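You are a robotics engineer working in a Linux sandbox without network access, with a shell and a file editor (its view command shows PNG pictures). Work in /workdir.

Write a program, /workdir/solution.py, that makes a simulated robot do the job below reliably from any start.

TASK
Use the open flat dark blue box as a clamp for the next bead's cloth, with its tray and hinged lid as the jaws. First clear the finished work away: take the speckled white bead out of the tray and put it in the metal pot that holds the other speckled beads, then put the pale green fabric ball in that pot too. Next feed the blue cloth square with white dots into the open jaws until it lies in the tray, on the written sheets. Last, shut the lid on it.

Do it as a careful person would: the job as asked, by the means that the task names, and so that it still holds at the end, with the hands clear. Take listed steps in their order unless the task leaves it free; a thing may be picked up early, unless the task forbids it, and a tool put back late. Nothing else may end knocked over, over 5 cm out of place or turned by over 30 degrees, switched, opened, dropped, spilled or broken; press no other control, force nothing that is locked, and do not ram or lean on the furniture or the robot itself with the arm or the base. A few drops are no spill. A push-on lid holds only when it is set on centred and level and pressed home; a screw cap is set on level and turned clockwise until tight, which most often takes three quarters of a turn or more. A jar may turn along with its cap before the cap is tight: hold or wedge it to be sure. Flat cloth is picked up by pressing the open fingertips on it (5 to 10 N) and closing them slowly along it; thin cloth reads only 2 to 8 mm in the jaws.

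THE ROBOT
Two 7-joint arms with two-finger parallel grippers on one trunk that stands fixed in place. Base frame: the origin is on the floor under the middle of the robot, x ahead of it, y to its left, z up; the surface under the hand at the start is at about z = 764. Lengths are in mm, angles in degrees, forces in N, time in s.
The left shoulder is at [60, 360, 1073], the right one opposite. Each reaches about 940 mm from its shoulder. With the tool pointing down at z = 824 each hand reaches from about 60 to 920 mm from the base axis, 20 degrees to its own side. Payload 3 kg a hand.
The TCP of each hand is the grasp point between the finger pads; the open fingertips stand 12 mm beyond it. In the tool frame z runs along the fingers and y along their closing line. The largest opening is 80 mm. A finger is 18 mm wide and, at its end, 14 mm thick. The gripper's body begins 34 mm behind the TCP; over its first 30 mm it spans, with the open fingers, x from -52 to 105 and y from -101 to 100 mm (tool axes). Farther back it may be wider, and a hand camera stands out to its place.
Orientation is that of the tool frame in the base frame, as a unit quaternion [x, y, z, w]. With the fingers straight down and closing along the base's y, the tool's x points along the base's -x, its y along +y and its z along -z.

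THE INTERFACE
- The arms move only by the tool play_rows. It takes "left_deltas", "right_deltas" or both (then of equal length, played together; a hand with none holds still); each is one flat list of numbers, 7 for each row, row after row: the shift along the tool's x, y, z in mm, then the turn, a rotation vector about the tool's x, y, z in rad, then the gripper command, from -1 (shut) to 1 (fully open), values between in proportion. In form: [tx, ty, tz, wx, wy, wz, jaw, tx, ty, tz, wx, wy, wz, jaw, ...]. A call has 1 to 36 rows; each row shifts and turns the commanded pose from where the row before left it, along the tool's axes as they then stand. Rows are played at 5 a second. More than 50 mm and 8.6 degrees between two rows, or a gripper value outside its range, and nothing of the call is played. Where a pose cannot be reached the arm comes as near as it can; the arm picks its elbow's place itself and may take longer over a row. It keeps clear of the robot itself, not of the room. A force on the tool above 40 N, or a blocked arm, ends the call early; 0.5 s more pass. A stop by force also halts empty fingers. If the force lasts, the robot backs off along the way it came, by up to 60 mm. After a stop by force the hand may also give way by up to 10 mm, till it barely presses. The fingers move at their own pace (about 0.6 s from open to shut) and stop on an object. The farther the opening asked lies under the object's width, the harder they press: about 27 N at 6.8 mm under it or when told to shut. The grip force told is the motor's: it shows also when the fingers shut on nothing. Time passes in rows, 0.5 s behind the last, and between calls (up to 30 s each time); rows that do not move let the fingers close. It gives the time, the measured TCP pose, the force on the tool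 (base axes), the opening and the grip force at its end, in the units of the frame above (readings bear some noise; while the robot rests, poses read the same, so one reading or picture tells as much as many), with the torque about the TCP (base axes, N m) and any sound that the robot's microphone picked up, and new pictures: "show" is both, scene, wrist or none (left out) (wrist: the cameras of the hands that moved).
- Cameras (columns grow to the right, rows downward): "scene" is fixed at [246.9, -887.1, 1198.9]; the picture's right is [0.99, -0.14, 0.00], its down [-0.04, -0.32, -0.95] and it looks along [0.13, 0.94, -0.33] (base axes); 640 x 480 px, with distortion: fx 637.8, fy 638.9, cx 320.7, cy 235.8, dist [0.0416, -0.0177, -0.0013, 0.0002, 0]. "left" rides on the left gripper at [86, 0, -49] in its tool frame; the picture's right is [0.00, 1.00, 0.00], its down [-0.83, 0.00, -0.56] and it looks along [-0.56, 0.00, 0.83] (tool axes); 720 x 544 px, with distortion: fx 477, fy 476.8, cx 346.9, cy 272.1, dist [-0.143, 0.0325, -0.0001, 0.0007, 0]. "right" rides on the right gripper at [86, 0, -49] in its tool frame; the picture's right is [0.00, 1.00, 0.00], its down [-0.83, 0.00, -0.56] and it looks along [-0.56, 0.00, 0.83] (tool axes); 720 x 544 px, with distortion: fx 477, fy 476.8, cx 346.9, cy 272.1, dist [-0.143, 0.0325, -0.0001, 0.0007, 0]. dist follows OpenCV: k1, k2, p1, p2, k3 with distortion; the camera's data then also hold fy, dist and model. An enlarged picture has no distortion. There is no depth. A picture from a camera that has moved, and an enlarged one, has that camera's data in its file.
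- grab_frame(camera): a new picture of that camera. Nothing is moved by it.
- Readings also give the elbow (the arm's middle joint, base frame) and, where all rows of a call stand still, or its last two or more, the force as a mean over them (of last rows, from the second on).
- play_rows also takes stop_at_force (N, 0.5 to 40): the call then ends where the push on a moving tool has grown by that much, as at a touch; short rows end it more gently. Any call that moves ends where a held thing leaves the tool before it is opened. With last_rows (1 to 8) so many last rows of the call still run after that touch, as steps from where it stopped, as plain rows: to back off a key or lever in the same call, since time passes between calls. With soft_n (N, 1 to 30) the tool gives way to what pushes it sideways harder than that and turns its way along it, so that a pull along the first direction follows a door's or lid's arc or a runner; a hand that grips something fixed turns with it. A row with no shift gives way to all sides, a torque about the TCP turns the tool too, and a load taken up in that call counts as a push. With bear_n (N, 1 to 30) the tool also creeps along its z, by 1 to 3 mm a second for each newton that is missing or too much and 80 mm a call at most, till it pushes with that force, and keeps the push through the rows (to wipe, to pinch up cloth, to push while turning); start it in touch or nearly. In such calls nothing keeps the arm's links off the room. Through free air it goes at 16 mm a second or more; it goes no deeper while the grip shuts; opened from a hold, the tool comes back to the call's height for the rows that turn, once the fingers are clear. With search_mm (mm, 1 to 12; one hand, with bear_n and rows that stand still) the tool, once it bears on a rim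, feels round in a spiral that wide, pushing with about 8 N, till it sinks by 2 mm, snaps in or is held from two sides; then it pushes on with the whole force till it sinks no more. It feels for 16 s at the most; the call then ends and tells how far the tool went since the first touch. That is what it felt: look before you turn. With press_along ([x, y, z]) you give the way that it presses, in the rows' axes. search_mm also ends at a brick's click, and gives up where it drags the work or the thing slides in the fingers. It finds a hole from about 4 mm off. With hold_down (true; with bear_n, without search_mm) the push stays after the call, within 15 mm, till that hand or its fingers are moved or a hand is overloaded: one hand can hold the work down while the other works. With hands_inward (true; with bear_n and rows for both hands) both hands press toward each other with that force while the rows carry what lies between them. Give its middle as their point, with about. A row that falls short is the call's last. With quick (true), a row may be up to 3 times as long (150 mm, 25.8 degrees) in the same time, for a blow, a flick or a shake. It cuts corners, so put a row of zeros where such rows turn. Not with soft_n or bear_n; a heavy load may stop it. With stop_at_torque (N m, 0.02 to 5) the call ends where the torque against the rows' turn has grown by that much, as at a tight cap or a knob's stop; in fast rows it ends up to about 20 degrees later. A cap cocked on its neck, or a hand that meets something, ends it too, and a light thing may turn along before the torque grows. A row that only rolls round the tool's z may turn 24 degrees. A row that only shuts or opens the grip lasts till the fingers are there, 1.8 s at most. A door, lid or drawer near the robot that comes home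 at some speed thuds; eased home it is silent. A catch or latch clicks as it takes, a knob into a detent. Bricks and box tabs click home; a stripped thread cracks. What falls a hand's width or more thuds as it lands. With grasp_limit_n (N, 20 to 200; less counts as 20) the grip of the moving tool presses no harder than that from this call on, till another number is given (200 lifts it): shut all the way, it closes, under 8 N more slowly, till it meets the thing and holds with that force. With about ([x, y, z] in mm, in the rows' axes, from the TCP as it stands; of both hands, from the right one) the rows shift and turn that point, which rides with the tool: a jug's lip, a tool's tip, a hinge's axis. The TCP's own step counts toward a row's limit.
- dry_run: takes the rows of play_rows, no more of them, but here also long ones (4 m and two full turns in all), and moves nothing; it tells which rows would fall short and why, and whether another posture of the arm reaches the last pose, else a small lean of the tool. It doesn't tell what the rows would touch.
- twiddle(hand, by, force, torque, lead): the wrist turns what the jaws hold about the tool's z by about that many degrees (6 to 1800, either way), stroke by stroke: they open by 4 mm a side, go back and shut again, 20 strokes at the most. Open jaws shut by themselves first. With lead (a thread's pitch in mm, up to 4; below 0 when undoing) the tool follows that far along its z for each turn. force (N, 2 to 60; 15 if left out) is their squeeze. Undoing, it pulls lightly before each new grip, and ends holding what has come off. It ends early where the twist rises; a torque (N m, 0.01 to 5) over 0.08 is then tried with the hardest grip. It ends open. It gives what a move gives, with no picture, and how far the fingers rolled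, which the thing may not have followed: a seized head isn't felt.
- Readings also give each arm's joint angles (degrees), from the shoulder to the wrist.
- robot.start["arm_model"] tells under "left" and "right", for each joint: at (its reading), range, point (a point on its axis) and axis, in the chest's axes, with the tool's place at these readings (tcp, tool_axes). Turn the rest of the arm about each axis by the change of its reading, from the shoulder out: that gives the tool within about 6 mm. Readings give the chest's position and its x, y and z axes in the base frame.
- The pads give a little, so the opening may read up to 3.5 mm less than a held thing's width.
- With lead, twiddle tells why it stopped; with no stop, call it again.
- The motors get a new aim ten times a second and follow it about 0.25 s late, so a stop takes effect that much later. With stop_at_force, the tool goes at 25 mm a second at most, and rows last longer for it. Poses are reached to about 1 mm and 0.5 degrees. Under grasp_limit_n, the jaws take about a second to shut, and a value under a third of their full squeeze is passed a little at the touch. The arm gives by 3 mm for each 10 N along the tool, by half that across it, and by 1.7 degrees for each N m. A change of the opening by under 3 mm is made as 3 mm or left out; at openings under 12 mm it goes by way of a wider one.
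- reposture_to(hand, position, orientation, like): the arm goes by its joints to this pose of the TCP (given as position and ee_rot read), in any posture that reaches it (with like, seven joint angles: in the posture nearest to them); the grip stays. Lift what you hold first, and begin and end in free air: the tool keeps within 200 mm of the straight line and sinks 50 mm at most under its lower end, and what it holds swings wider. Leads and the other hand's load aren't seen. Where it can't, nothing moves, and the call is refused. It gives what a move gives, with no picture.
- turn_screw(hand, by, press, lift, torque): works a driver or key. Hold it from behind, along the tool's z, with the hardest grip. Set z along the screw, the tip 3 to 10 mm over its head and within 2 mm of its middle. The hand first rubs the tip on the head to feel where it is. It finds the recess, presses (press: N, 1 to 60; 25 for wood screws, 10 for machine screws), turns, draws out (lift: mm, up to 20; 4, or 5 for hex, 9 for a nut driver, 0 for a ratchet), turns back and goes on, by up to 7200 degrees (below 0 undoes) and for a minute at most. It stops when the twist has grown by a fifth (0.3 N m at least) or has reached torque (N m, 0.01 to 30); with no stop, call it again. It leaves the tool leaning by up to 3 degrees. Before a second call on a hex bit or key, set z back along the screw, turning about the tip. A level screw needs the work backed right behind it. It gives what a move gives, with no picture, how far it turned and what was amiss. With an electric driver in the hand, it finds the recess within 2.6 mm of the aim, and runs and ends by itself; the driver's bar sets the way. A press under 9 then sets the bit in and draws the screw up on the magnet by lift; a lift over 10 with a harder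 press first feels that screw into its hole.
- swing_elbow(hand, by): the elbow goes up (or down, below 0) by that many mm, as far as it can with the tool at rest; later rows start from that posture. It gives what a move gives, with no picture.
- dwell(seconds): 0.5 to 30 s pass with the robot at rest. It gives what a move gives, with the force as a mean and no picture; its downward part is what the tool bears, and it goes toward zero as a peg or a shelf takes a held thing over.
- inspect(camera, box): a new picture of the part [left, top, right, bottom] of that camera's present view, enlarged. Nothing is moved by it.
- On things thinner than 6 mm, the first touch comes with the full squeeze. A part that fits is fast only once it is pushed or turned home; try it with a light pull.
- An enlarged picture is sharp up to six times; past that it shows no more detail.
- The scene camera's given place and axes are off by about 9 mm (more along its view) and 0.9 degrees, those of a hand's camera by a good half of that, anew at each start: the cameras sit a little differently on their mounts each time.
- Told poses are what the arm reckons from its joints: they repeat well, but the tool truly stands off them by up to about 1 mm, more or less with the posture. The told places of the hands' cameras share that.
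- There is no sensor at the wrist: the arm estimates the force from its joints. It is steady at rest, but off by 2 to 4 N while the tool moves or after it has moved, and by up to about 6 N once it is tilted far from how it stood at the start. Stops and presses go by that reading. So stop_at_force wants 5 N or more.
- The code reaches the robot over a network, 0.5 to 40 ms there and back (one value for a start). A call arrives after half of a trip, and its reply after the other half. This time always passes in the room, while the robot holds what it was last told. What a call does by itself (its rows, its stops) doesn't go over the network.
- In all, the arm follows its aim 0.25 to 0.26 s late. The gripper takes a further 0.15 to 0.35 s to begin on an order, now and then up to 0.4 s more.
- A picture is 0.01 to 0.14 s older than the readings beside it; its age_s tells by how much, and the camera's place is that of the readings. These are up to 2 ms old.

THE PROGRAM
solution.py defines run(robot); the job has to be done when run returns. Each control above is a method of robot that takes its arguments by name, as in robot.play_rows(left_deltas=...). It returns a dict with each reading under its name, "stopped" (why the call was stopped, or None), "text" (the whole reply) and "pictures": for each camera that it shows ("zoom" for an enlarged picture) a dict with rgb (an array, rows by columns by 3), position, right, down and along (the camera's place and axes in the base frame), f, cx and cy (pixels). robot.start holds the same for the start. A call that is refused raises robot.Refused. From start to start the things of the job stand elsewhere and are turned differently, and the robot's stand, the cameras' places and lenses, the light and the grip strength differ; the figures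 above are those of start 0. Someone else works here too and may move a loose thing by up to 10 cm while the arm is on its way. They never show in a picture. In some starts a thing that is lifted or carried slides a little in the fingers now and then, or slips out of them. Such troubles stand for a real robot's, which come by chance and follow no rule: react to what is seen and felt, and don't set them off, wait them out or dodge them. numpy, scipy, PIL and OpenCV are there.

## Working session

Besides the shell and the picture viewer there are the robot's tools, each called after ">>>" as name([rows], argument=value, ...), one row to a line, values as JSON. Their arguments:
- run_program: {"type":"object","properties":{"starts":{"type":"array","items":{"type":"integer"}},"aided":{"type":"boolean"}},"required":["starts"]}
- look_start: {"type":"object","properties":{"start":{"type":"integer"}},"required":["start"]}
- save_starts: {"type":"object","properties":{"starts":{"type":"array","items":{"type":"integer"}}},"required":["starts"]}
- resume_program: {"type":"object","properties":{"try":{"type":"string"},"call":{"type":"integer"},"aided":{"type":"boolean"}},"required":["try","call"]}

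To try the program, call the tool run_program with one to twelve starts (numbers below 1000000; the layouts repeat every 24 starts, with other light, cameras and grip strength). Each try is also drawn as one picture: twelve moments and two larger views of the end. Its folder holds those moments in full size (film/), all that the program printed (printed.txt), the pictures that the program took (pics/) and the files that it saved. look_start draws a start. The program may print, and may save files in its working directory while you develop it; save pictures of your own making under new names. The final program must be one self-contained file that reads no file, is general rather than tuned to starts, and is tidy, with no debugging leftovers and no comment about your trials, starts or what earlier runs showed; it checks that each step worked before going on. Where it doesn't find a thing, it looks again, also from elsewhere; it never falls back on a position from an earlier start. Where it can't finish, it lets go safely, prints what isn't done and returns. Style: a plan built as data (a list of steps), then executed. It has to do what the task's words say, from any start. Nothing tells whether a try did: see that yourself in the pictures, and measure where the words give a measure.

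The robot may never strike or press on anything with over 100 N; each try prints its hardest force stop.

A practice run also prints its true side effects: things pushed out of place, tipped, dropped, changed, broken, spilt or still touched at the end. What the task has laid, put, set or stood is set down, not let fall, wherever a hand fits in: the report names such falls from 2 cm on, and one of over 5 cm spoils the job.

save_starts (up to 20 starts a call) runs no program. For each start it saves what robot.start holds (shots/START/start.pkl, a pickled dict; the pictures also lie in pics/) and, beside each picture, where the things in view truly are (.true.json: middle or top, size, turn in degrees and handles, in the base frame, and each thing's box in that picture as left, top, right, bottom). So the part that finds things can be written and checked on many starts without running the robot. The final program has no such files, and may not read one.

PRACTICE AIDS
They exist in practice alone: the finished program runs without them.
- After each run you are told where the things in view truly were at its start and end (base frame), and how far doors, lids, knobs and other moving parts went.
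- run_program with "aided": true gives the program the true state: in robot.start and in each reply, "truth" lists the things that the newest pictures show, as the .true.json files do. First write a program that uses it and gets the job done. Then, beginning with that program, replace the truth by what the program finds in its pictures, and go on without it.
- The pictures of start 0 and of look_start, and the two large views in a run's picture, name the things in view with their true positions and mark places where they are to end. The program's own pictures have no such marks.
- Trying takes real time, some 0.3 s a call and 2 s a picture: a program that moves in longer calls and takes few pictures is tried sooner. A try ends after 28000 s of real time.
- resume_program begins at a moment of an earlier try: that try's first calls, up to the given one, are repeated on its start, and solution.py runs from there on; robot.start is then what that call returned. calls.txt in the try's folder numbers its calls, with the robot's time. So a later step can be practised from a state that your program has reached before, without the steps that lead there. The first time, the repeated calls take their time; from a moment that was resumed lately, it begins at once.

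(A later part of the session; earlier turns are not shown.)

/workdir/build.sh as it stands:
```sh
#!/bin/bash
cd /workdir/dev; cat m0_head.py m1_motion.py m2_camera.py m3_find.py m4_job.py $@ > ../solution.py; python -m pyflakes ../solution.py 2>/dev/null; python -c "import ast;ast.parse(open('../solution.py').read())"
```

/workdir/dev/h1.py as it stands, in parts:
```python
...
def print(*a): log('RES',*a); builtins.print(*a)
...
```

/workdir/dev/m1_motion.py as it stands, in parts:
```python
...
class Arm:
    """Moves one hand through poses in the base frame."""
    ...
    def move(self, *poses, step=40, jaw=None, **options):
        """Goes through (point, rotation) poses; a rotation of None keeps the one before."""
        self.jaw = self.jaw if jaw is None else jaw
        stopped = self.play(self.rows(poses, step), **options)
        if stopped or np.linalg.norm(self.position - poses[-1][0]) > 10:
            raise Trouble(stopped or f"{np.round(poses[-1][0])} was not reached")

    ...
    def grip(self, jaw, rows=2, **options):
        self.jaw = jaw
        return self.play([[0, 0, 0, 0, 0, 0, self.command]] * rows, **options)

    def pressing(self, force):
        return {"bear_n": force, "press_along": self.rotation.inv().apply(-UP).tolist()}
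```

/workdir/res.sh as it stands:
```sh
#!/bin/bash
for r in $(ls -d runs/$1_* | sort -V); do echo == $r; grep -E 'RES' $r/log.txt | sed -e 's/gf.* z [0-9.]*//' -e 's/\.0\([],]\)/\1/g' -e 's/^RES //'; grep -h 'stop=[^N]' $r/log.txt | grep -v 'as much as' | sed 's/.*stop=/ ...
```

View /workdir/v/a.png

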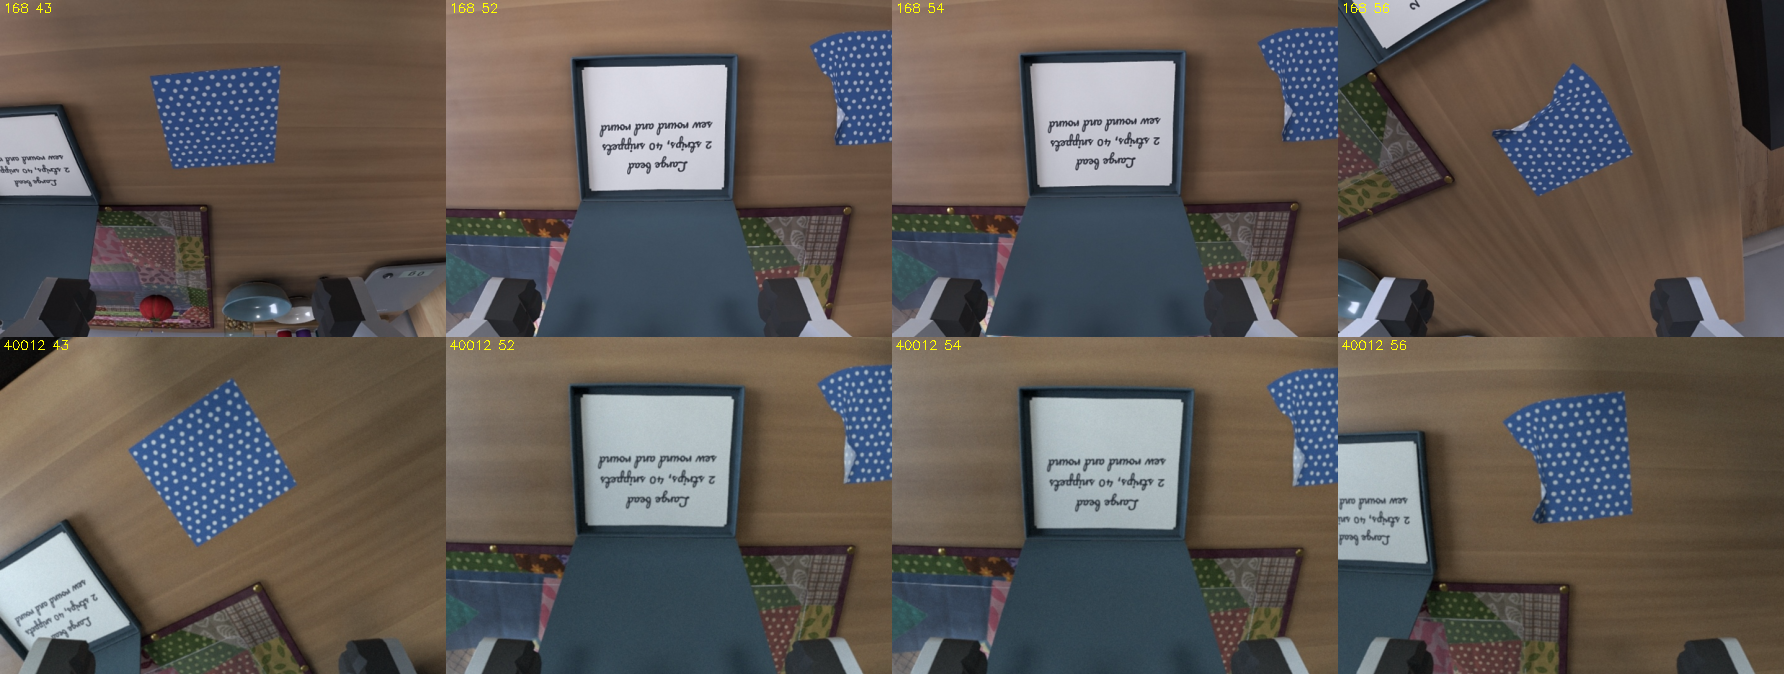

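```bash
cd /workdir; for n in 007 008 009 010 011 012 013 014 015; do echo "#### $n"; ./res.sh $n | cut -c1-150 | head -24; done 2>/dev/null | head -150; wc -l dev/e*.py | tail -14
```

```text
#### 007
== runs/007_start1
== runs/007_start3
== runs/007_start4
== runs/007_start8
#### 008
== runs/008_start1
lean0 right [370. 290.] 30 z 773.1 [6.9, 6.9, 7] row 9 (right hand): the force on the tool changed  | 
lean0 right [375. 290.] 40 z 773.4 [6.8, 6.8, 6.8] row 9 (right hand): the force on the tool changed  | 
lean0 right [380. 290.] 60 z 773.3 [7, 6.7, 6.8] ow 11 (right hand): the force on the tool changed  | 
lean-10 right [370. 290.] 30 z 774.6 [7.7, 7.6, 8] ow 10 (right hand): the force on the tool changed  | 
lean-10 right [375. 290.] 40 z 774.5 [7.9, 7.8, 8] row 8 (right hand): the force on the tool changed  | 
lean-10 right [380. 290.] 60 z 774.6 [7, 6.9, 7.1] row 9 (right hand): the force on the tool changed  | 
lean10 right [370. 290.] 30 z 774.5 [6.3, 6.5, 6.4] row 9 (right hand): the force on the tool changed  | 
lean10 right [375. 290.] 40 z 774.4 [7.9, 8.1, 7.9] ow 10 (right hand): the force on the tool changed  | 
lean10 right [380. 290.] 60 z 774.4 [7.8, 7.8, 8] row 8 (right hand): the force on the tool changed  | 
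lean0 left [370. 290.] 30 z 773.6 [1, 0.2, 0.1]  row 7 (left hand): the force on the tool changed  | l passed its limit at 53 N (the rea
lean0 left [375. 290.] 40 z 773.7 [7.6, 5.1, 5.2]  row 7 (left hand): the force on the tool changed  | l passed its limit at 61 N (the rea
lean0 left [380. 290.] 60 z 773.7 [5, 0.3, 2.7]  row 7 (left hand): the force on the tool changed  | l passed its limit at 46 N (the rea
lean10 left [370. 290.] 30 z 775.0 [0, 0.6, 0.6]  row 7 (left hand): the force on the tool changed  | l passed its limit at 67 N (the rea
lean10 left [375. 290.] 40 z 775.1 [1, 0.9, 0.8]  row 7 (left hand): the force on the tool changed  | l passed its limit at 57 N (the rea
lean10 left [380. 290.] 60 z 774.8 [3.3, 0.6, 7.1]  row 6 (left hand): the force on the tool changed  | l passed its limit at 62 N (the rea
lean25 left [370. 290.] 30 z 775.9 [0.5, 1, 11.9]  row 5 (left hand): the force on the tool changed  | 
lean25 left [375. 290.] 40 z 775.8 [0.6, 1.2, 32.8]  row 6 (left hand): the force on the tool changed  | 
lean25 left [380. 290.] 60 z 776.1 [0.9, 1.9, 25.8]  row 6 (left hand): the force on the tool changed  | 
      1 stopped in row 3 (left hand): the force on the tool passed its limit at 46 N (th
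      1 stopped in row 3 (left hand): the force on the tool passed its limit at 62 N (th
      1 stopped in row 3 (left hand): the force on the tool passed its limit at 67 N (th
      1 stopped in row 4 (left hand): the force on the tool passed its limit at 53 N (th
      1 stopped in row 4 (left hand): the force on the tool passed its limit at 57 N (th
#### 009
== runs/009_start1
far left [ 399. -151.] 30 z 773.5 [6.8, 6.8, 6.8]  row 9 (left hand): the force on the tool changed  | 
far left [ 404. -151.] 40 z 773.7 [5.6, 5.5, 5.6]  row 7 (left hand): the force on the tool changed  | 
far left [ 409. -151.] 60 z 773.7 [6.8, 6.8, 6.8] row 10 (left hand): the force on the tool changed  | 
near right [ 381. -270.] 30 z 774.8 [-0.2, -0.4, -0.4] row 7 (right hand): the force on the tool changed  | ol passed its limit at 65 N (the re
near right [ 386. -270.] 40 z 774.8 [3.6, 0.8, 0.9] row 7 (right hand): the force on the tool changed  | ol passed its limit at 65 N (the re
near right [ 391. -270.] 60 z 774.9 [-0.2, -0.2, -0.2] row 6 (right hand): the force on the tool changed  | ol passed its limit at 52 N (the re
      1 stopped in row 3 (right hand): the force on the tool passed its limit at 52 N (t
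      2 stopped in row 4 (right hand): the force on the tool passed its limit at 65 N (t
#### 010
== runs/010_start1
lift20 gap 0.0  | [367, 287, 760] [[306, 331, 760], [329, 230, 760], [417, 236, 760], [415, 345, 760]] top 760.0 open 0.97
back20 gap 28.1  | [367, 282, 760] [[302, 312, 760], [321, 230, 760], [428, 241, 760], [406, 345, 760]] top 760.0 open 0.95
lift28 gap 0.0  | [363, 279, 760] [[298, 291, 760], [337, 229, 760], [419, 242, 760], [391, 344, 760]] top 760.0 open 0.8
back28 gap 35.6  | [350, 276, 760] [[284, 282, 760], [320, 228, 760], [413, 252, 760], [374, 342, 760]] top 760.0 open 0.79
lift36 gap 0.0  | [347, 271, 760] [[286, 273, 760], [332, 227, 760], [393, 236, 760], [372, 334, 760]] top 760.0 open 0.66
back36 gap 43.9  | [347, 266, 760] [[287, 269, 760], [313, 225, 760], [407, 246, 760], [371, 327, 760]] top 760.0 open 0.66
lift44 gap 0.0  | [348, 264, 760] [[289, 266, 760], [333, 227, 760], [402, 236, 760], [372, 323, 760]] top 760.0 open 0.6
back44 gap 52.6  | [333, 262, 760] [[273, 257, 760], [307, 225, 760], [392, 243, 760], [350, 324, 760]] top 760.0 open 0.61
== runs/010_start3
lift20 gap 0.0  | [372, 284, 760] [[312, 331, 760], [336, 227, 760], [420, 232, 760], [422, 340, 760]] top 760.0 open 0.96
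back20 gap 27.6  | [373, 286, 760] [[318, 333, 760], [330, 237, 760], [408, 230, 760], [427, 336, 760]] top 760.0 open 0.86
lift28 gap 0.0  | [374, 277, 760] [[319, 322, 760], [344, 229, 760], [398, 227, 760], [428, 323, 760]] top 761.0 open 0.77
back28 gap 36.0  | [374, 294, 760] [[319, 339, 760], [337, 246, 760], [399, 245, 760], [428, 342, 760]] top 763.0 open 0.81
lift36 gap 1.6  | [375, 281, 766] [[319, 320, 760], [357, 234, 760], [391, 244, 784], [428, 324, 760]] top 786.0 open 0.7
back36 gap 43.7  | [372, 300, 760] [[314, 337, 760], [340, 251, 760], [395, 256, 760], [422, 350, 760]] top 764.0 open 0.76
lift44 gap 1.6  | [373, 282, 769] [[317, 316, 760], [363, 252, 760], [385, 247, 774], [425, 323, 761]] top 785.0 open 0.61
back44 gap 51.5  | [373, 308, 761] [[315, 340, 760], [351, 260, 760], [392, 267, 760], [421, 358, 760]] top 767.0 open 0.69
== runs/010_start4
lift20 gap 0.0  | [370, 290, 760] [[319, 335, 760], [323, 234, 760], [422, 245, 760], [417, 346, 760]] top 760.0 open 0.92
back20 gap 28.1  | [368, 294, 760] [[316, 340, 760], [325, 244, 760], [420, 247, 760], [412, 345, 760]] top 760.0 open 0.8
lift28 gap 0.0  | [367, 297, 760] [[325, 336, 760], [323, 253, 760], [409, 257, 760], [411, 341, 760]] top 760.0 open 0.64
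back28 gap 35.3  | [373, 294, 760] [[329, 339, 760], [332, 253, 760], [419, 251, 760], [414, 336, 760]] top 760.0 open 0.63
lift36 gap 0.0  | [375, 293, 760] [[344, 329, 760], [337, 255, 760], [412, 261, 760], [410, 333, 760]] top 760.0 open 0.48
#### 011
== runs/011_start1
lift gap 1.1  | [370, 265, 764] [[309, 310, 760], [340, 208, 760], [422, 219, 782], [418, 323, 760]] top 782.0 open 0.92
half gap 1.1  | [410, 144, 768] [[351, 189, 760], [391, 141, 765], [459, 92, 778], [460, 195, 760]] top 782.0 open 0.84
in gap 1.1  | [410, 64, 766] [[350, 110, 765], [389, 61, 765], [459, 11, 774], [460, 118, 765]] top 774.0 open 0.9
left gap 69.5  | [410, 65, 766] [[350, 111, 765], [388, 61, 765], [459, 12, 777], [460, 118, 765]] top 777.0 open 0.89
lid 500 94.2 box [410, 70, 766] -90.0 F [1.6, 0, -0.5]
lid 470 80.8 box [410, 70, 766] -90.0 F [2.3, 0.7, -1.2]
lid 440 -0.0 box [410, 70, 766] -90.0 F [0.6, 0, 0.2]
lid up -0.0 box [410, 70, 766] -90.0 F [1.3, 0.3, -1.3]
== runs/011_start3
lift gap 1.6  | [369, 264, 763] [[305, 302, 760], [351, 209, 760], [416, 219, 778], [413, 323, 760]] top 778.0 open 0.84
half gap 1.6  | [404, 140, 766] [[351, 182, 760], [377, 116, 760], [458, 109, 787], [432, 196, 760]] top 787.0 open 0.68
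in gap 0.0  | [403, 137, 766] [[348, 177, 760], [378, 112, 760], [457, 103, 786], [431, 194, 760]] top 786.0 open 0.68
left gap 70.4  | [403, 138, 765] [[348, 177, 760], [378, 112, 760], [457, 103, 786], [432, 195, 760]] top 786.0 open 0.7
lid 500 91.7 box [415, 37, 766] -84.0 F [1, 1.7, -3]
lid 470 78.8 box [415, 37, 766] -84.0 F [0.3, 2.3, 0.3]
lid 440 0.2 box [415, 37, 766] -84.0 F [0.8, 2.7, -1.7]
lid up 0.2 box [415, 37, 766] -84.0 F [-0.9, 1.8, -0.5]
      1 stopped in row 3 (right hand): the held thing left the tool; the commanded pose 
== runs/011_start4
lift gap 1.5  | [372, 258, 767] [[310, 292, 760], [363, 216, 772], [397, 219, 760], [419, 307, 760]] top 782.0 open 0.7
half gap 1.5  | [408, 129, 773] [[349, 161, 761], [402, 113, 766], [426, 121, 765], [458, 173, 760]] top 786.0 open 0.59
in gap 1.5  | [409, 59, 767] [[351, 95, 765], [401, 54, 765], [431, 56, 765], [460, 103, 765]] top 773.0 open 0.61
left gap 70.3  | [409, 58, 766] [[351, 95, 765], [401, 53, 765], [434, 57, 765], [460, 102, 765]] top 771.0 open 0.64
#### 012
== runs/012_start1
lift gap 0.0  | [371, 267, 760] [[314, 317, 760], [333, 219, 760], [423, 212, 760], [424, 322, 760]] top 760.0 open 1.0
lid 55 55.3 box [410, 70, 766] -90.0 F [-0.5, 2.1, -1.9]
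lid opened 45.5 box [410, 70, 766] -90.0 F [-0.6, 2.1, -2.2]
lid 8 10.3 box [410, 70, 766] -90.0 F [0.7, 2.2, -0.4]
lid out -0.0 box [410, 70, 766] -90.0 F [1.7, 1.4, 0.3]
lid end -0.0 box [410, 70, 766] -90.0 F [1.1, -0.3, -0.4]
== runs/012_start3
lift gap 0.0  | [372, 268, 760] [[312, 315, 760], [334, 210, 760], [421, 216, 760], [422, 324, 760]] top 760.0 open 0.94
lid 55 55.1 box [410, 70, 766] -90.0 F [-2.7, 1.5, -0.8]
lid opened 45.2 box [410, 70, 766] -90.0 F [-2.8, 1.8, -0.5]
lid 8 9.5 box [411, 70, 766] -90.0 F [-0.3, 1.9, -0.7]
lid out -0.0 box [411, 70, 766] -90.0 F [-1.9, 0.6, -1.8]
lid end -0.0 box [411, 70, 766] -90.0 F [-0.3, 2, -2.4]
== runs/012_start4
lift gap 0.0  | [370, 268, 760] [[311, 315, 760], [321, 227, 760], [424, 215, 760], [420, 325, 760]] top 760.0 open 0.96
lid 55 55.2 box [410, 70, 766] -90.0 F [0.2, 1.2, 0]
lid opened 45.3 box [410, 70, 766] -90.0 F [0.2, 1.1, 0]
lid 8 10.3 box [410, 70, 766] -90.0 F [-0.8, -0.2, 0.3]
lid out -0.0 box [410, 70, 766] -90.0 F [-0.4, 1.2, 0.4]
lid end -0.0 box [410, 70, 766] -90.0 F [0.5, -0.2, 0.3]
== runs/012_start8
lift gap 0.0  | [371, 267, 760] [[313, 316, 760], [332, 210, 760], [420, 214, 760], [423, 322, 760]] top 760.0 open 0.96
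lid 55 55.2 box [410, 70, 766] -90.0 F [-0.7, 1.7, 2]
#### 013
== runs/013_start3
edge0 d=24 g=60 bear=9.0 step=80 was=1.0 gap 0.0  | [372, 261, 760] [[314, 311, 760], [331, 203, 760], [423, 207, 760], [424, 317, 760]] top 760.0 ope
edge1 d=24 g=60 bear=4.0 step=12 was=0.99 gap 0.0  | [347, 258, 760] [[294, 300, 760], [301, 209, 760], [396, 203, 760], [396, 313, 760]] top 760.0 op
edge2 d=24 g=32 bear=4.0 step=80 was=0.84 gap 1.6  | [346, 274, 767] [[306, 317, 779], [304, 224, 760], [398, 227, 760], [372, 326, 762]] top 789.0 op
edge3 d=32 g=68 bear=9.0 step=6 was=0.74 gap 1.6  | [372, 300, 766] [[340, 354, 760], [327, 258, 760], [418, 273, 760], [413, 332, 763]] top 785.0 ope
== runs/013_start27
edge0 d=32 g=40 bear=4.0 step=80 was=1.0 gap 1.8  | [371, 272, 768] [[311, 315, 760], [341, 217, 770], [423, 244, 789], [421, 325, 760]] top 795.0 ope
edge1 d=32 g=68 bear=4.0 step=80 was=0.93 gap 1.8  | [344, 248, 770] [[297, 290, 779], [294, 216, 772], [387, 200, 760], [388, 301, 760]] top 790.0 op
edge2 d=24 g=32 bear=4.0 step=12 was=0.76 gap 0.0  | [324, 260, 762] [[296, 312, 760], [273, 218, 760], [370, 215, 765], [360, 314, 760]] top 773.0 op
edge3 d=24 g=32 bear=4.0 step=6 was=0.68 gap 0.0  | [338, 262, 762] [[314, 314, 760], [291, 219, 760], [390, 235, 760], [380, 303, 760]] top 773.0 ope
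== runs/013_start51
edge0 d=32 g=40 bear=9.0 step=12 was=1.0 gap 1.5  | [371, 273, 764] [[310, 316, 760], [344, 216, 760], [420, 227, 783], [419, 328, 760]] top 783.0 ope
edge1 d=24 g=32 bear=4.0 step=6 was=0.94 gap 0.0  | [358, 252, 761] [[295, 286, 760], [326, 199, 764], [406, 202, 762], [401, 310, 760]] top 770.0 ope
edge2 d=24 g=60 bear=4.0 step=80 was=0.8 gap 0.0  | [352, 279, 761] [[307, 328, 760], [317, 229, 765], [398, 230, 763], [386, 334, 760]] top 770.0 ope
edge3 d=24 g=32 bear=4.0 step=80 was=0.69 gap 1.5  | [368, 282, 767] [[335, 336, 760], [333, 237, 765], [406, 250, 790], [415, 307, 760]] top 790.0 op
== runs/013_start75
edge0 d=24 g=60 bear=9.0 step=12 was=1.0 gap 0.0  | [370, 261, 760] [[308, 304, 760], [337, 200, 760], [426, 213, 760], [416, 322, 760]] top 760.0 ope
edge1 d=24 g=32 bear=4.0 step=80 was=0.97 gap 0.0  | [357, 257, 760] [[296, 294, 760], [314, 209, 760], [409, 208, 760], [401, 317, 760]] top 762.0 op
edge2 d=24 g=60 bear=4.0 step=80 was=0.84 gap 1.5  | [354, 289, 765] [[314, 337, 760], [314, 239, 760], [410, 249, 760], [367, 341, 762]] top 783.0 op
edge3 d=24 g=60 bear=4.0 step=6 was=0.73 gap 1.5  | [378, 318, 766] [[330, 362, 760], [344, 267, 760], [434, 301, 760], [412, 353, 764]] top 787.0 ope
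      1 stopped in row 1 (right hand): the held thing left the tool; the commanded pose 
== runs/013_start99
edge0 d=32 g=68 bear=9.0 step=80 was=1.0 gap 1.7  | [371, 259, 767] [[308, 298, 760], [350, 206, 762], [425, 230, 783], [416, 316, 760]] top 792.0 ope
edge1 d=24 g=32 bear=9.0 step=12 was=0.92 gap 0.0  | [361, 238, 762] [[299, 270, 760], [322, 192, 760], [415, 198, 760], [404, 297, 760]] top 772.0 op
#### 014
== runs/014_start3
lift 0 40 gap 1.6  | [371, 270, 764] [[309, 313, 760], [347, 215, 760], [420, 228, 786], [418, 326, 760]] top 786.0 open 0.86
lift2 gap 1.6  | [372, 253, 776] [[308, 289, 760], [371, 221, 770], [421, 222, 813], [417, 302, 760]] top 813.0 open 0.69
half gap 1.6  | [409, 132, 779] [[345, 167, 760], [411, 106, 769], [458, 92, 809], [454, 182, 760]] top 809.0 open 0.69
in gap 1.6  | [409, 64, 767] [[346, 102, 765], [408, 61, 765], [457, 14, 777], [454, 118, 765]] top 777.0 open 0.78
left gap 69.8  | [409, 64, 766] [[346, 102, 765], [408, 61, 765], [458, 11, 765], [454, 118, 765]] top 776.0 open 0.8
== runs/014_start27
lift 0 58 gap 1.8  | [369, 269, 767] [[305, 304, 760], [343, 209, 773], [426, 246, 784], [413, 327, 760]] top 787.0 open 0.83
lift2 gap 1.8  | [372, 244, 793] [[312, 264, 760], [353, 198, 817], [420, 262, 813], [421, 275, 760]] top 829.0 open 0.46
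   50 dev/e1.py
   26 dev/e10.py
   23 dev/e11.py
   24 dev/e12.py
   24 dev/e13.py
   37 dev/e2.py
   28 dev/e3.py
   25 dev/e4.py
   22 dev/e5.py
   24 dev/e6.py
   39 dev/e7.py
   16 dev/e8.py
   34 dev/e9.py
  372 total
```

```bash
cd /workdir; cat dev/e13.py; echo; cat dev/e12.py | head -40
```

```text
def run(robot):
    b = Bot(robot); c=b.T(CLOTH); box=b.T(BOX); Y=box[1]
    b.go('left',[350,600,1100],ori())
    h='right'
    b.path(h,[([380,Y,1000],ori(4)),([c[0],c[1]-55,900],ori(4))])
    ds=np.roll([30,37,44,51],START//24)
    for n,(i,j) in enumerate([(1,2),(3,0),(0,1),(2,3)]):
        b.look(h); t=b.truth[CLOTH]; C=np.array(t['own_corners'])[:,:2]
        m=(C[i]+C[j])/2; e=C[j]-C[i]; e/=np.linalg.norm(e); inw=np.array([-e[1],e[0]])
        if inw@(np.array(t['centre'][:2])-m)<0: inw=-inw
        yaw=np.degrees(np.arctan2(inw[1],inw[0]))-90; yaw=(yaw+45)%180-45
        d=ds[n]; g=d+8
        R=ori(yaw); p=m+inw*(d-g/2)
        b.go(h,[p[0],p[1],800],R,jaw=g)
        touch(b,h,p,R,g,bear=9)
        out=[]
        for k in range(4):
            jaws(b,h,[0,0],bear_n=9,grasp_limit_n=200); gap=b.st[h+'_finger_gap']
            jaws(b,h,list(np.arange(10,g-4,10))+[g,g],bear_n=9)
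            b.look(h); u=b.truth[CLOTH]; out.append((gap,u['lies_open'],u['top_z']))
        print('RES',f'edge{n} d={d} was={t["lies_open"]}',out)
        q=b.pos(h)
        b.go(h,[q[0],q[1],860])
    b.go(h,[300,Y+200,900],ori(0,20)); b.look(h)

def run(robot):
    b = Bot(robot); c=b.T(CLOTH); box=b.T(BOX); Y=box[1]
    b.go('left',[350,600,1100],ori())
    h='right'
    bead_away(b)
    d=35; g=d+14
    off,Hh=[(0,40),(0,58),(-20,40),(0,125),(20,40),(-20,28)][START//24%6]
    R=ori(4)
    b.path(h,[([380,Y,980],R),([c[0],c[1]-55,900],R)],jaw=g)
    p=c[:2]+Rot.from_euler('z',4,degrees=True).apply([off,-55+d-g/2,0])[:2]
    pinch(b,h,p,R,g,bear=9,step=12,grasp_limit_n=200)
    q=b.pos(h)
    b.go(h,[q[0],q[1],793],mm=5); cls(b,h,f'lift {off} {Hh}')
    if b.st[h+'_finger_gap']>0.8:
        b.go(h,[q[0],q[1]-10,773+Hh],mm=8); cls(b,h,f'lift2'); zoomscene(b,[390,Y+120,780],90)
        x=box[0]+off
        if Hh<100:
            b.path(h,[([x,Y+120,773+Hh],ori(0)),([x,Y+40,773+Hh],None)],mm=12); cls(b,h,'half'); zoomscene(b,[390,Y+60,780],90)
            b.path(h,[([x,Y+10,773+Hh],None),([x,Y-55+d/2,782],None)],mm=10); cls(b,h,'in')
        else:
            b.path(h,[([x,Y+45,773+Hh],ori(0))],mm=12); cls(b,h,'half'); zoomscene(b,[390,Y+60,780],90)
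            b.path(h,[([x,Y+45,773+90],None),([x,Y-55+d/2,782],None)],mm=10); cls(b,h,'in')
        b.grip(h,16); b.go(h,b.pos(h)+[0,0,30],mm=6)
        b.go(h,[box[0]-30,Y,900],ori(0,15),jaw=70); cls(b,h,'left')
```

```bash
cd /workdir; ./res.sh 015 | cut -c1-200; ./res.sh 014 | grep -E '==|left|lift ' | sed 's/\[\[.*\]\]//' ; for r in runs/019_* runs/018_*; do echo $r $(grep 'grip/pinch' $r/log.txt | head -2 | sed 's/.*feed_cloth r//; s/stop=None//' | tr '\n' ' ') $(grep -m1 'found dotted' $r/log.txt | cut -c20-38); done
```

```text
== runs/015_start3
edge0 d=30 was=1.0 [(1.6, 0.99, 770.0), (1.6, 0.99, 770.0), (1.6, 0.99, 770.0), (1.6, 0.99, 770.0)]
edge1 d=37 was=0.98 [(1.6, 0.72, 774.0), (1.6, 0.72, 774.0), (1.6, 0.72, 773.0), (1.6, 0.72, 774.0)]
edge2 d=44 was=0.73 [(1.9, 0.59, 774.0), (1.9, 0.57, 774.0), (1.9, 0.57, 775.0), (1.9, 0.58, 776.0)]
edge3 d=51 was=0.58 [(1.9, 0.46, 773.0), (1.9, 0.39, 773.0), (1.9, 0.37, 773.0), (1.9, 0.36, 773.0)]
== runs/015_start27
edge0 d=51 was=1.0 [(1.5, 0.82, 766.0), (1.8, 0.81, 767.0), (1.8, 0.81, 767.0), (1.8, 0.8, 766.0)]
edge1 d=30 was=0.8 [(1.8, 0.7, 772.0), (1.8, 0.7, 772.0), (1.8, 0.7, 772.0), (1.8, 0.7, 772.0)]
edge2 d=37 was=0.7 [(1.8, 0.62, 770.0), (2.1, 0.55, 771.0), (1.8, 0.52, 772.0), (1.8, 0.5, 772.0)]
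edge3 d=44 was=0.51 [(1.8, 0.43, 770.0), (2.1, 0.39, 769.0), (2.4, 0.38, 766.0), (2.1, 0.37, 767.0)]
== runs/015_start51
edge0 d=44 was=1.0 [(1.8, 0.86, 769.0), (1.8, 0.86, 768.0), (1.8, 0.86, 767.0), (1.8, 0.86, 768.0)]
edge1 d=51 was=0.86 [(0, 0.57, 769.0), (0, 0.57, 769.0), (0, 0.53, 769.0), (0, 0.54, 769.0)]
edge2 d=30 was=0.55 [(2.2, 0.44, 774.0), (2, 0.42, 775.0), (2.2, 0.4, 770.0), (2, 0.39, 769.0)]
edge3 d=37 was=0.4 [(2, 0.3, 771.0), (2, 0.27, 771.0), (2, 0.23, 771.0), (2, 0.23, 770.0)]
== runs/015_start75
edge0 d=37 was=1.0 [(1.9, 0.87, 775.0), (1.9, 0.86, 775.0), (1.9, 0.86, 775.0), (1.9, 0.85, 775.0)]
edge1 d=44 was=0.87 [(1.5, 0.63, 773.0), (1.9, 0.62, 773.0), (1.9, 0.6, 773.0), (1.9, 0.59, 774.0)]
edge2 d=51 was=0.58 [(2.2, 0.49, 769.0), (2.2, 0.43, 771.0), (2.6, 0.41, 769.0), (3, 0.39, 769.0)]
edge3 d=30 was=0.42 [(1.5, 0.32, 770.0), (1.5, 0.32, 770.0), (1.9, 0.31, 771.0), (1.9, 0.31, 771.0)]
== runs/014_start3
lift 0 40 gap 1.6  | [371, 270, 764]  top 786.0 open 0.86
left gap 69.8  | [409, 64, 766]  top 776.0 open 0.8
== runs/014_start27
lift 0 58 gap 1.8  | [369, 269, 767]  top 787.0 open 0.83
left gap 69.6  | [408, 58, 766]  top 779.0 open 0.87
== runs/014_start51
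lift -20 40 gap 0.0  | [370, 270, 760]  top 761.0 open 0.89
== runs/014_start75
lift 0 125 gap 0.0  | [370, 270, 760]  top 764.0 open 0.9
== runs/014_start99
lift 20 40 gap 1.5  | [372, 268, 765]  top 776.0 open 0.86
left gap 69.5  | [413, 63, 767]  top 774.0 open 0.72
== runs/014_start123
lift -20 28 gap 0.0  | [370, 272, 761]  top 766.0 open 0.89
runs/019_start1009 [375. 246.4 773.2] gap 40.3 F [-0.6 -1. 8.9] [375.2 247.3 773.2] gap 1.7 F [0.7 0.2 9.3] [371.3 289.7] 4.1 w
runs/019_start168 [374.9 348.1 773.3] gap 40.3 F [-0.8 -1. 9.6] [374.2 348.3 773.6] gap 0.0 F [-1.5 0.3 9.4] [371.4 391.7] 4.0 w
runs/019_start2018 [373.8 294.3 773. ] gap 40.4 F [-1.9 0.1 9.6] [373.9 295.5 773.1] gap 1.8 F [-1.3 1.9 9.5] [370.7 337.6] 4.0 w
runs/019_start3003 [375.4 244.9 773.7] gap 41.0 F [-0.1 -0.5 8. ] [375.2 245.9 773.9] gap 1.7 F [0.6 2.8 9.5] [371.9 288.4] 4.0 w
runs/019_start40012 [375.8 247.6 772.7] gap 40.6 F [ 0.6 -3.7 9.3] [375.9 248.3 773.1] gap 0.0 F [ 1.3 -2. 8.8] [371.8 291.3] 4.1 w
runs/019_start5021 [373.5 297.9 773.5] gap 40.5 F [ 1.1 -0.5 7.8] [372.6 298.9 773.6] gap 1.7 F [1.1 1.7 8.5] [369.4 340.8] 4.2 w
runs/019_start600006 [374. 298.2 773.6] gap 40.3 F [ 1.9 -1.4 9.1] [373.7 299.1 773.9] gap 1.8 F [1.4 0.6 8.8] [369.9 341.3] 4.3 w
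runs/019_start7015 [372.6 296. 772.9] gap 40.6 F [-0.4 -1.7 10.5] [371.3 297. 773.4] gap 1.7 F [-1.5 3.9 8.5] [368.8 339.5] 4.2 w
runs/018_start147 [374.1 244.8 773. ] gap 40.5 F [-0.6 -2.1 9.8] [374. 245.6 773.4] gap 1.7 F [-2.8 0.2 10.6] [371.3 288.4] 4.0 w
```

```bash
cd /workdir/dev; cat > x1.py <<'E'


def run(robot):
    A=Arm(robot,'right'); n=[0]
    def pic():
        r=robot.inspect(camera='right',box=[200,280,500,544]); n[0]+=1
        cv2.imwrite(f'z{n[0]}.png',r['pictures']['zoom']['rgb'][...,::-1])
    pic()
    A.grip(0,grasp_limit_n=200,**A.pressing(9)); print(A.gap,A.position); pic()
    A.move((A.position+[0,0,8],None),step=3); print(A.gap); pic()
    A.move((A.position+[0,0,15],None),step=5); print(A.gap); pic()
E
cd ..; ./build.sh x1.py; grep -n . runs/019_start168/calls.txt | sed -n 45,50p | cut -c1-200
```

```text
45:45 85.4 s play_rows
46:46 87.3 s play_rows
47:47 88.7 s play_rows
48:48 90.2 s play_rows
49:49 91.2 s play_rows
50:50 92.9 s play_rows
```

>>> resume_program(try="019_start168", call=47)

```text
start 168: the program crashed; ended at 92 s after 4 calls; force stops 0; side effects: none; picture: runs/020_start168/film.png
truly, at the start (base frame, mm): finished fabric bead middle [388.0, 141.0, 777.0], turned -91.0 degrees; pot of finished beads middle [271.0, -281.0, 790.0], turned -91.0 degrees; fabric ball middle [655.0, 31.0, 781.0], turned -90.0 degrees; patchwork square middle [370.0, 390.0, 760.0], its own corners [[311.0, 441.0, 760.0], [319.0, 331.0, 760.0], [429.0, 339.0, 760.0], [421.0, 449.0, 760.0]], 100% lying open; flat box for recipe sheets middle [410.0, 170.0, 766.0], turned -90.0 degrees; lid of the recipe box middle [502.0, 170.0, 837.0], turned to 110.0 degrees (shut 0.0, open 110.0); bail of the small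 aluminium pot middle [775.0, -156.0, 828.0], turned to -0.0 degrees (shut 0.0, open 165.0); leather thimble middle [666.0, -25.0, 772.0], turned -82.0 degrees; stray fabric scrap middle [634.0, -9.0, 766.0], its own corners [[628.0, 5.0, 766.0], [627.0, -17.0, 766.0], [639.0, -18.0, 766.0], [640.0, -7.0, 766.0]], 100% lying open; fabric scrap middle [681.0, -69.0, 766.0], its own corners [[677.0, -68.0, 766.0], [677.0, -72.0, 766.0], [686.0, -69.0, 766.0], [682.0, -65.0, 766.0]], 100% lying open; fabric scrap middle [680.0, -76.0, 766.0], its own corners [[677.0, -71.0, 766.0], [675.0, -81.0, 766.0], [682.0, -84.0, 766.0], [685.0, -70.0, 767.0]], 100% lying open; fabric scrap middle [688.0, -64.0, 766.0], its own corners [[685.0, -60.0, 766.0], [685.0, -69.0, 766.0], [690.0, -68.0, 766.0], [692.0, -59.0, 766.0]], 100% lying open; fabric scrap middle [685.0, -81.0, 766.0], its own corners [[683.0, -77.0, 767.0], [681.0, -85.0, 766.0], [687.0, -86.0, 766.0], [689.0, -77.0, 766.0]], 100% lying open; fabric scrap middle [698.0, -58.0, 766.0], its own corners [[693.0, -57.0, 766.0], [693.0, -62.0, 766.0], [703.0, -62.0, 766.0], [702.0, -52.0, 766.0]], 100% lying open; fabric scrap middle [702.0, -37.0, 766.0], its own corners [[699.0, -30.0, 766.0], [698.0, -42.0, 766.0], [708.0, -40.0, 766.0], [708.0, -40.0, 766.0]], 100% lying open; fabric scrap middle [695.0, -74.0, 766.0], its own corners [[686.0, -69.0, 767.0], [684.0, -78.0, 766.0], [703.0, -79.0, 766.0], [709.0, -70.0, 766.0]], 100% lying open
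truly, at the end (base frame, mm): pot of finished beads middle [268.0, -280.0, 790.0], turned -92.0 degrees; fabric ball middle [300.0, -269.0, 800.0], turned 21.0 degrees; patchwork square middle [371.0, 373.0, 760.0], its own corners [[311.0, 419.0, 760.0], [335.0, 314.0, 760.0], [420.0, 323.0, 760.0], [421.0, 429.0, 760.0]], 94% lying open; flat box for recipe sheets middle [410.0, 170.0, 766.0], turned -90.0 degrees; lid of the recipe box middle [502.0, 170.0, 837.0], turned to 110.0 degrees (shut 0.0, open 110.0); recipe sheet middle [410.0, 170.0, 764.0], its own corners [[351.0, 234.0, 764.0], [354.0, 104.0, 764.0], [469.0, 106.0, 764.0], [466.0, 236.0, 764.0]], 100% lying open; recipe sheet middle [410.0, 170.0, 764.0], its own corners [[354.0, 236.0, 764.0], [351.0, 106.0, 764.0], [466.0, 104.0, 764.0], [469.0, 234.0, 764.0]], 100% lying open; scrap bowl middle [740.0, 455.0, 782.0], turned -90.0 degrees; frosted craft mat middle [685.0, 101.0, 765.0], turned -90.0 degrees; finished fabric bead middle [705.0, 577.0, 773.0], turned -90.0 degrees; pincushion middle [775.0, 268.0, 788.0], turned -90.0 degrees; stray fabric scrap middle [710.0, 76.0, 766.0], its own corners [[699.0, 81.0, 766.0], [696.0, 75.0, 766.0], [728.0, 70.0, 766.0], [717.0, 80.0, 766.0]], 100% lying open; stray fabric scrap middle [634.0, -9.0, 766.0], its own corners [[628.0, 5.0, 766.0], [627.0, -17.0, 766.0], [639.0, -18.0, 766.0], [640.0, -7.0, 766.0]], 100% lying open; thread spool middle [757.0, 119.0, 791.0], turned 134.0 degrees; craft scale tare button middle [674.0, 680.0, 779.0], slid to -0.0 (shut 0.0, open 2.0)
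truly, parts that move: lid of the recipe box turns from 0 (shut) to 110 (open) degrees: 110 at the start, 110 to 110 on the way, 110 at the end; bail of the small aluminium pot turns from 0 (shut) to 165 (open) degrees: -0 at the start, -0 to -0 on the way, -0 at the end; bail of the pot of finished beads turns from 0 (shut) to 165 (open) degrees: -0 at the start, -0 to -0 on the way, -0 at the end; sewing box lid turns from 0 (shut) to 93 (open) degrees: -0 at the start, -0 to -0 on the way, -0 at the end; second drawer of the notions chest slides from 0 (shut) to 140 (open) mm: 0 at the start, 0 to 0 on the way, 0 at the end; third drawer of the notions chest slides from 0 (shut) to 140 (open) mm: 0 at the start, 0 to 0 on the way, 0 at the end; bottom drawer of the notions chest slides from 0 (shut) to 140 (open) mm: 0 at the start, 0 to 0 on the way, 0 at the end; craft scale tare button slides from 0 (shut) to 2 (open) mm: -0 at the start, -0 to -0 on the way, -0 at the end
1.6 [374.3 348.5 773.4]
Traceback (most recent call last):
  File "solution.py", line 780, in run
    A.move((A.position+[0,0,8],None),step=3); print(A.gap); pic()
    ~~~~~~^^^^^^^^^^^^^^^^^^^^^^^^^^^^^^^^^^
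  File "solution.py", line 150, in move
    raise Trouble(stopped or f"{np.round(poses[-1][0])} was not reached")
<run_path>.Trouble: stopped in row 3 (right hand): the held thing left the tool; the commanded pose is now the measured one
```

```bash
cd /workdir; ls; ls dev; cat build.sh; wc -l dev/*.py; ls runs | tail -5; ls runs/020_start168
```

```text
build.sh
dev
mont.py
pics
pp.sh
res.sh
runs
shots
solution.py
start0
summ.py
v
d1.py
ds.py
e1.py
e10.py
e11.py
e12.py
e13.py
e2.py
e3.py
e4.py
e5.py
e6.py
e7.py
e8.py
e9.py
h1.py
kin.py
lib0.py
lib1.py
m0_head.py
m1_motion.py
m1_old.py
m2_camera.py
m3_find.py
m4_job.py
pre.py
t.py
x1.py
#!/bin/bash
cd /workdir/dev; cat m0_head.py m1_motion.py m2_camera.py m3_find.py m4_job.py $@ > ../solution.py; python -m pyflakes ../solution.py 2>/dev/null; python -c "import ast;ast.parse(open('../solution.py').read())"
   63 dev/d1.py
   12 dev/ds.py
   50 dev/e1.py
   26 dev/e10.py
   23 dev/e11.py
   24 dev/e12.py
   24 dev/e13.py
   37 dev/e2.py
   28 dev/e3.py
   25 dev/e4.py
   22 dev/e5.py
   24 dev/e6.py
   39 dev/e7.py
   16 dev/e8.py
   34 dev/e9.py
   40 dev/h1.py
   39 dev/kin.py
  107 dev/lib0.py
   28 dev/lib1.py
   36 dev/m0_head.py
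  139 dev/m1_motion.py
  125 dev/m1_old.py
  104 dev/m2_camera.py
  185 dev/m3_find.py
  306 dev/m4_job.py
   13 dev/pre.py
    7 dev/t.py
   11 dev/x1.py
 1587 total
019_start40012
019_start5021
019_start600006
019_start7015
020_start168
calls.txt
film
film.png
pics
printed.txt
solution.py
z1.png
z2.png
```

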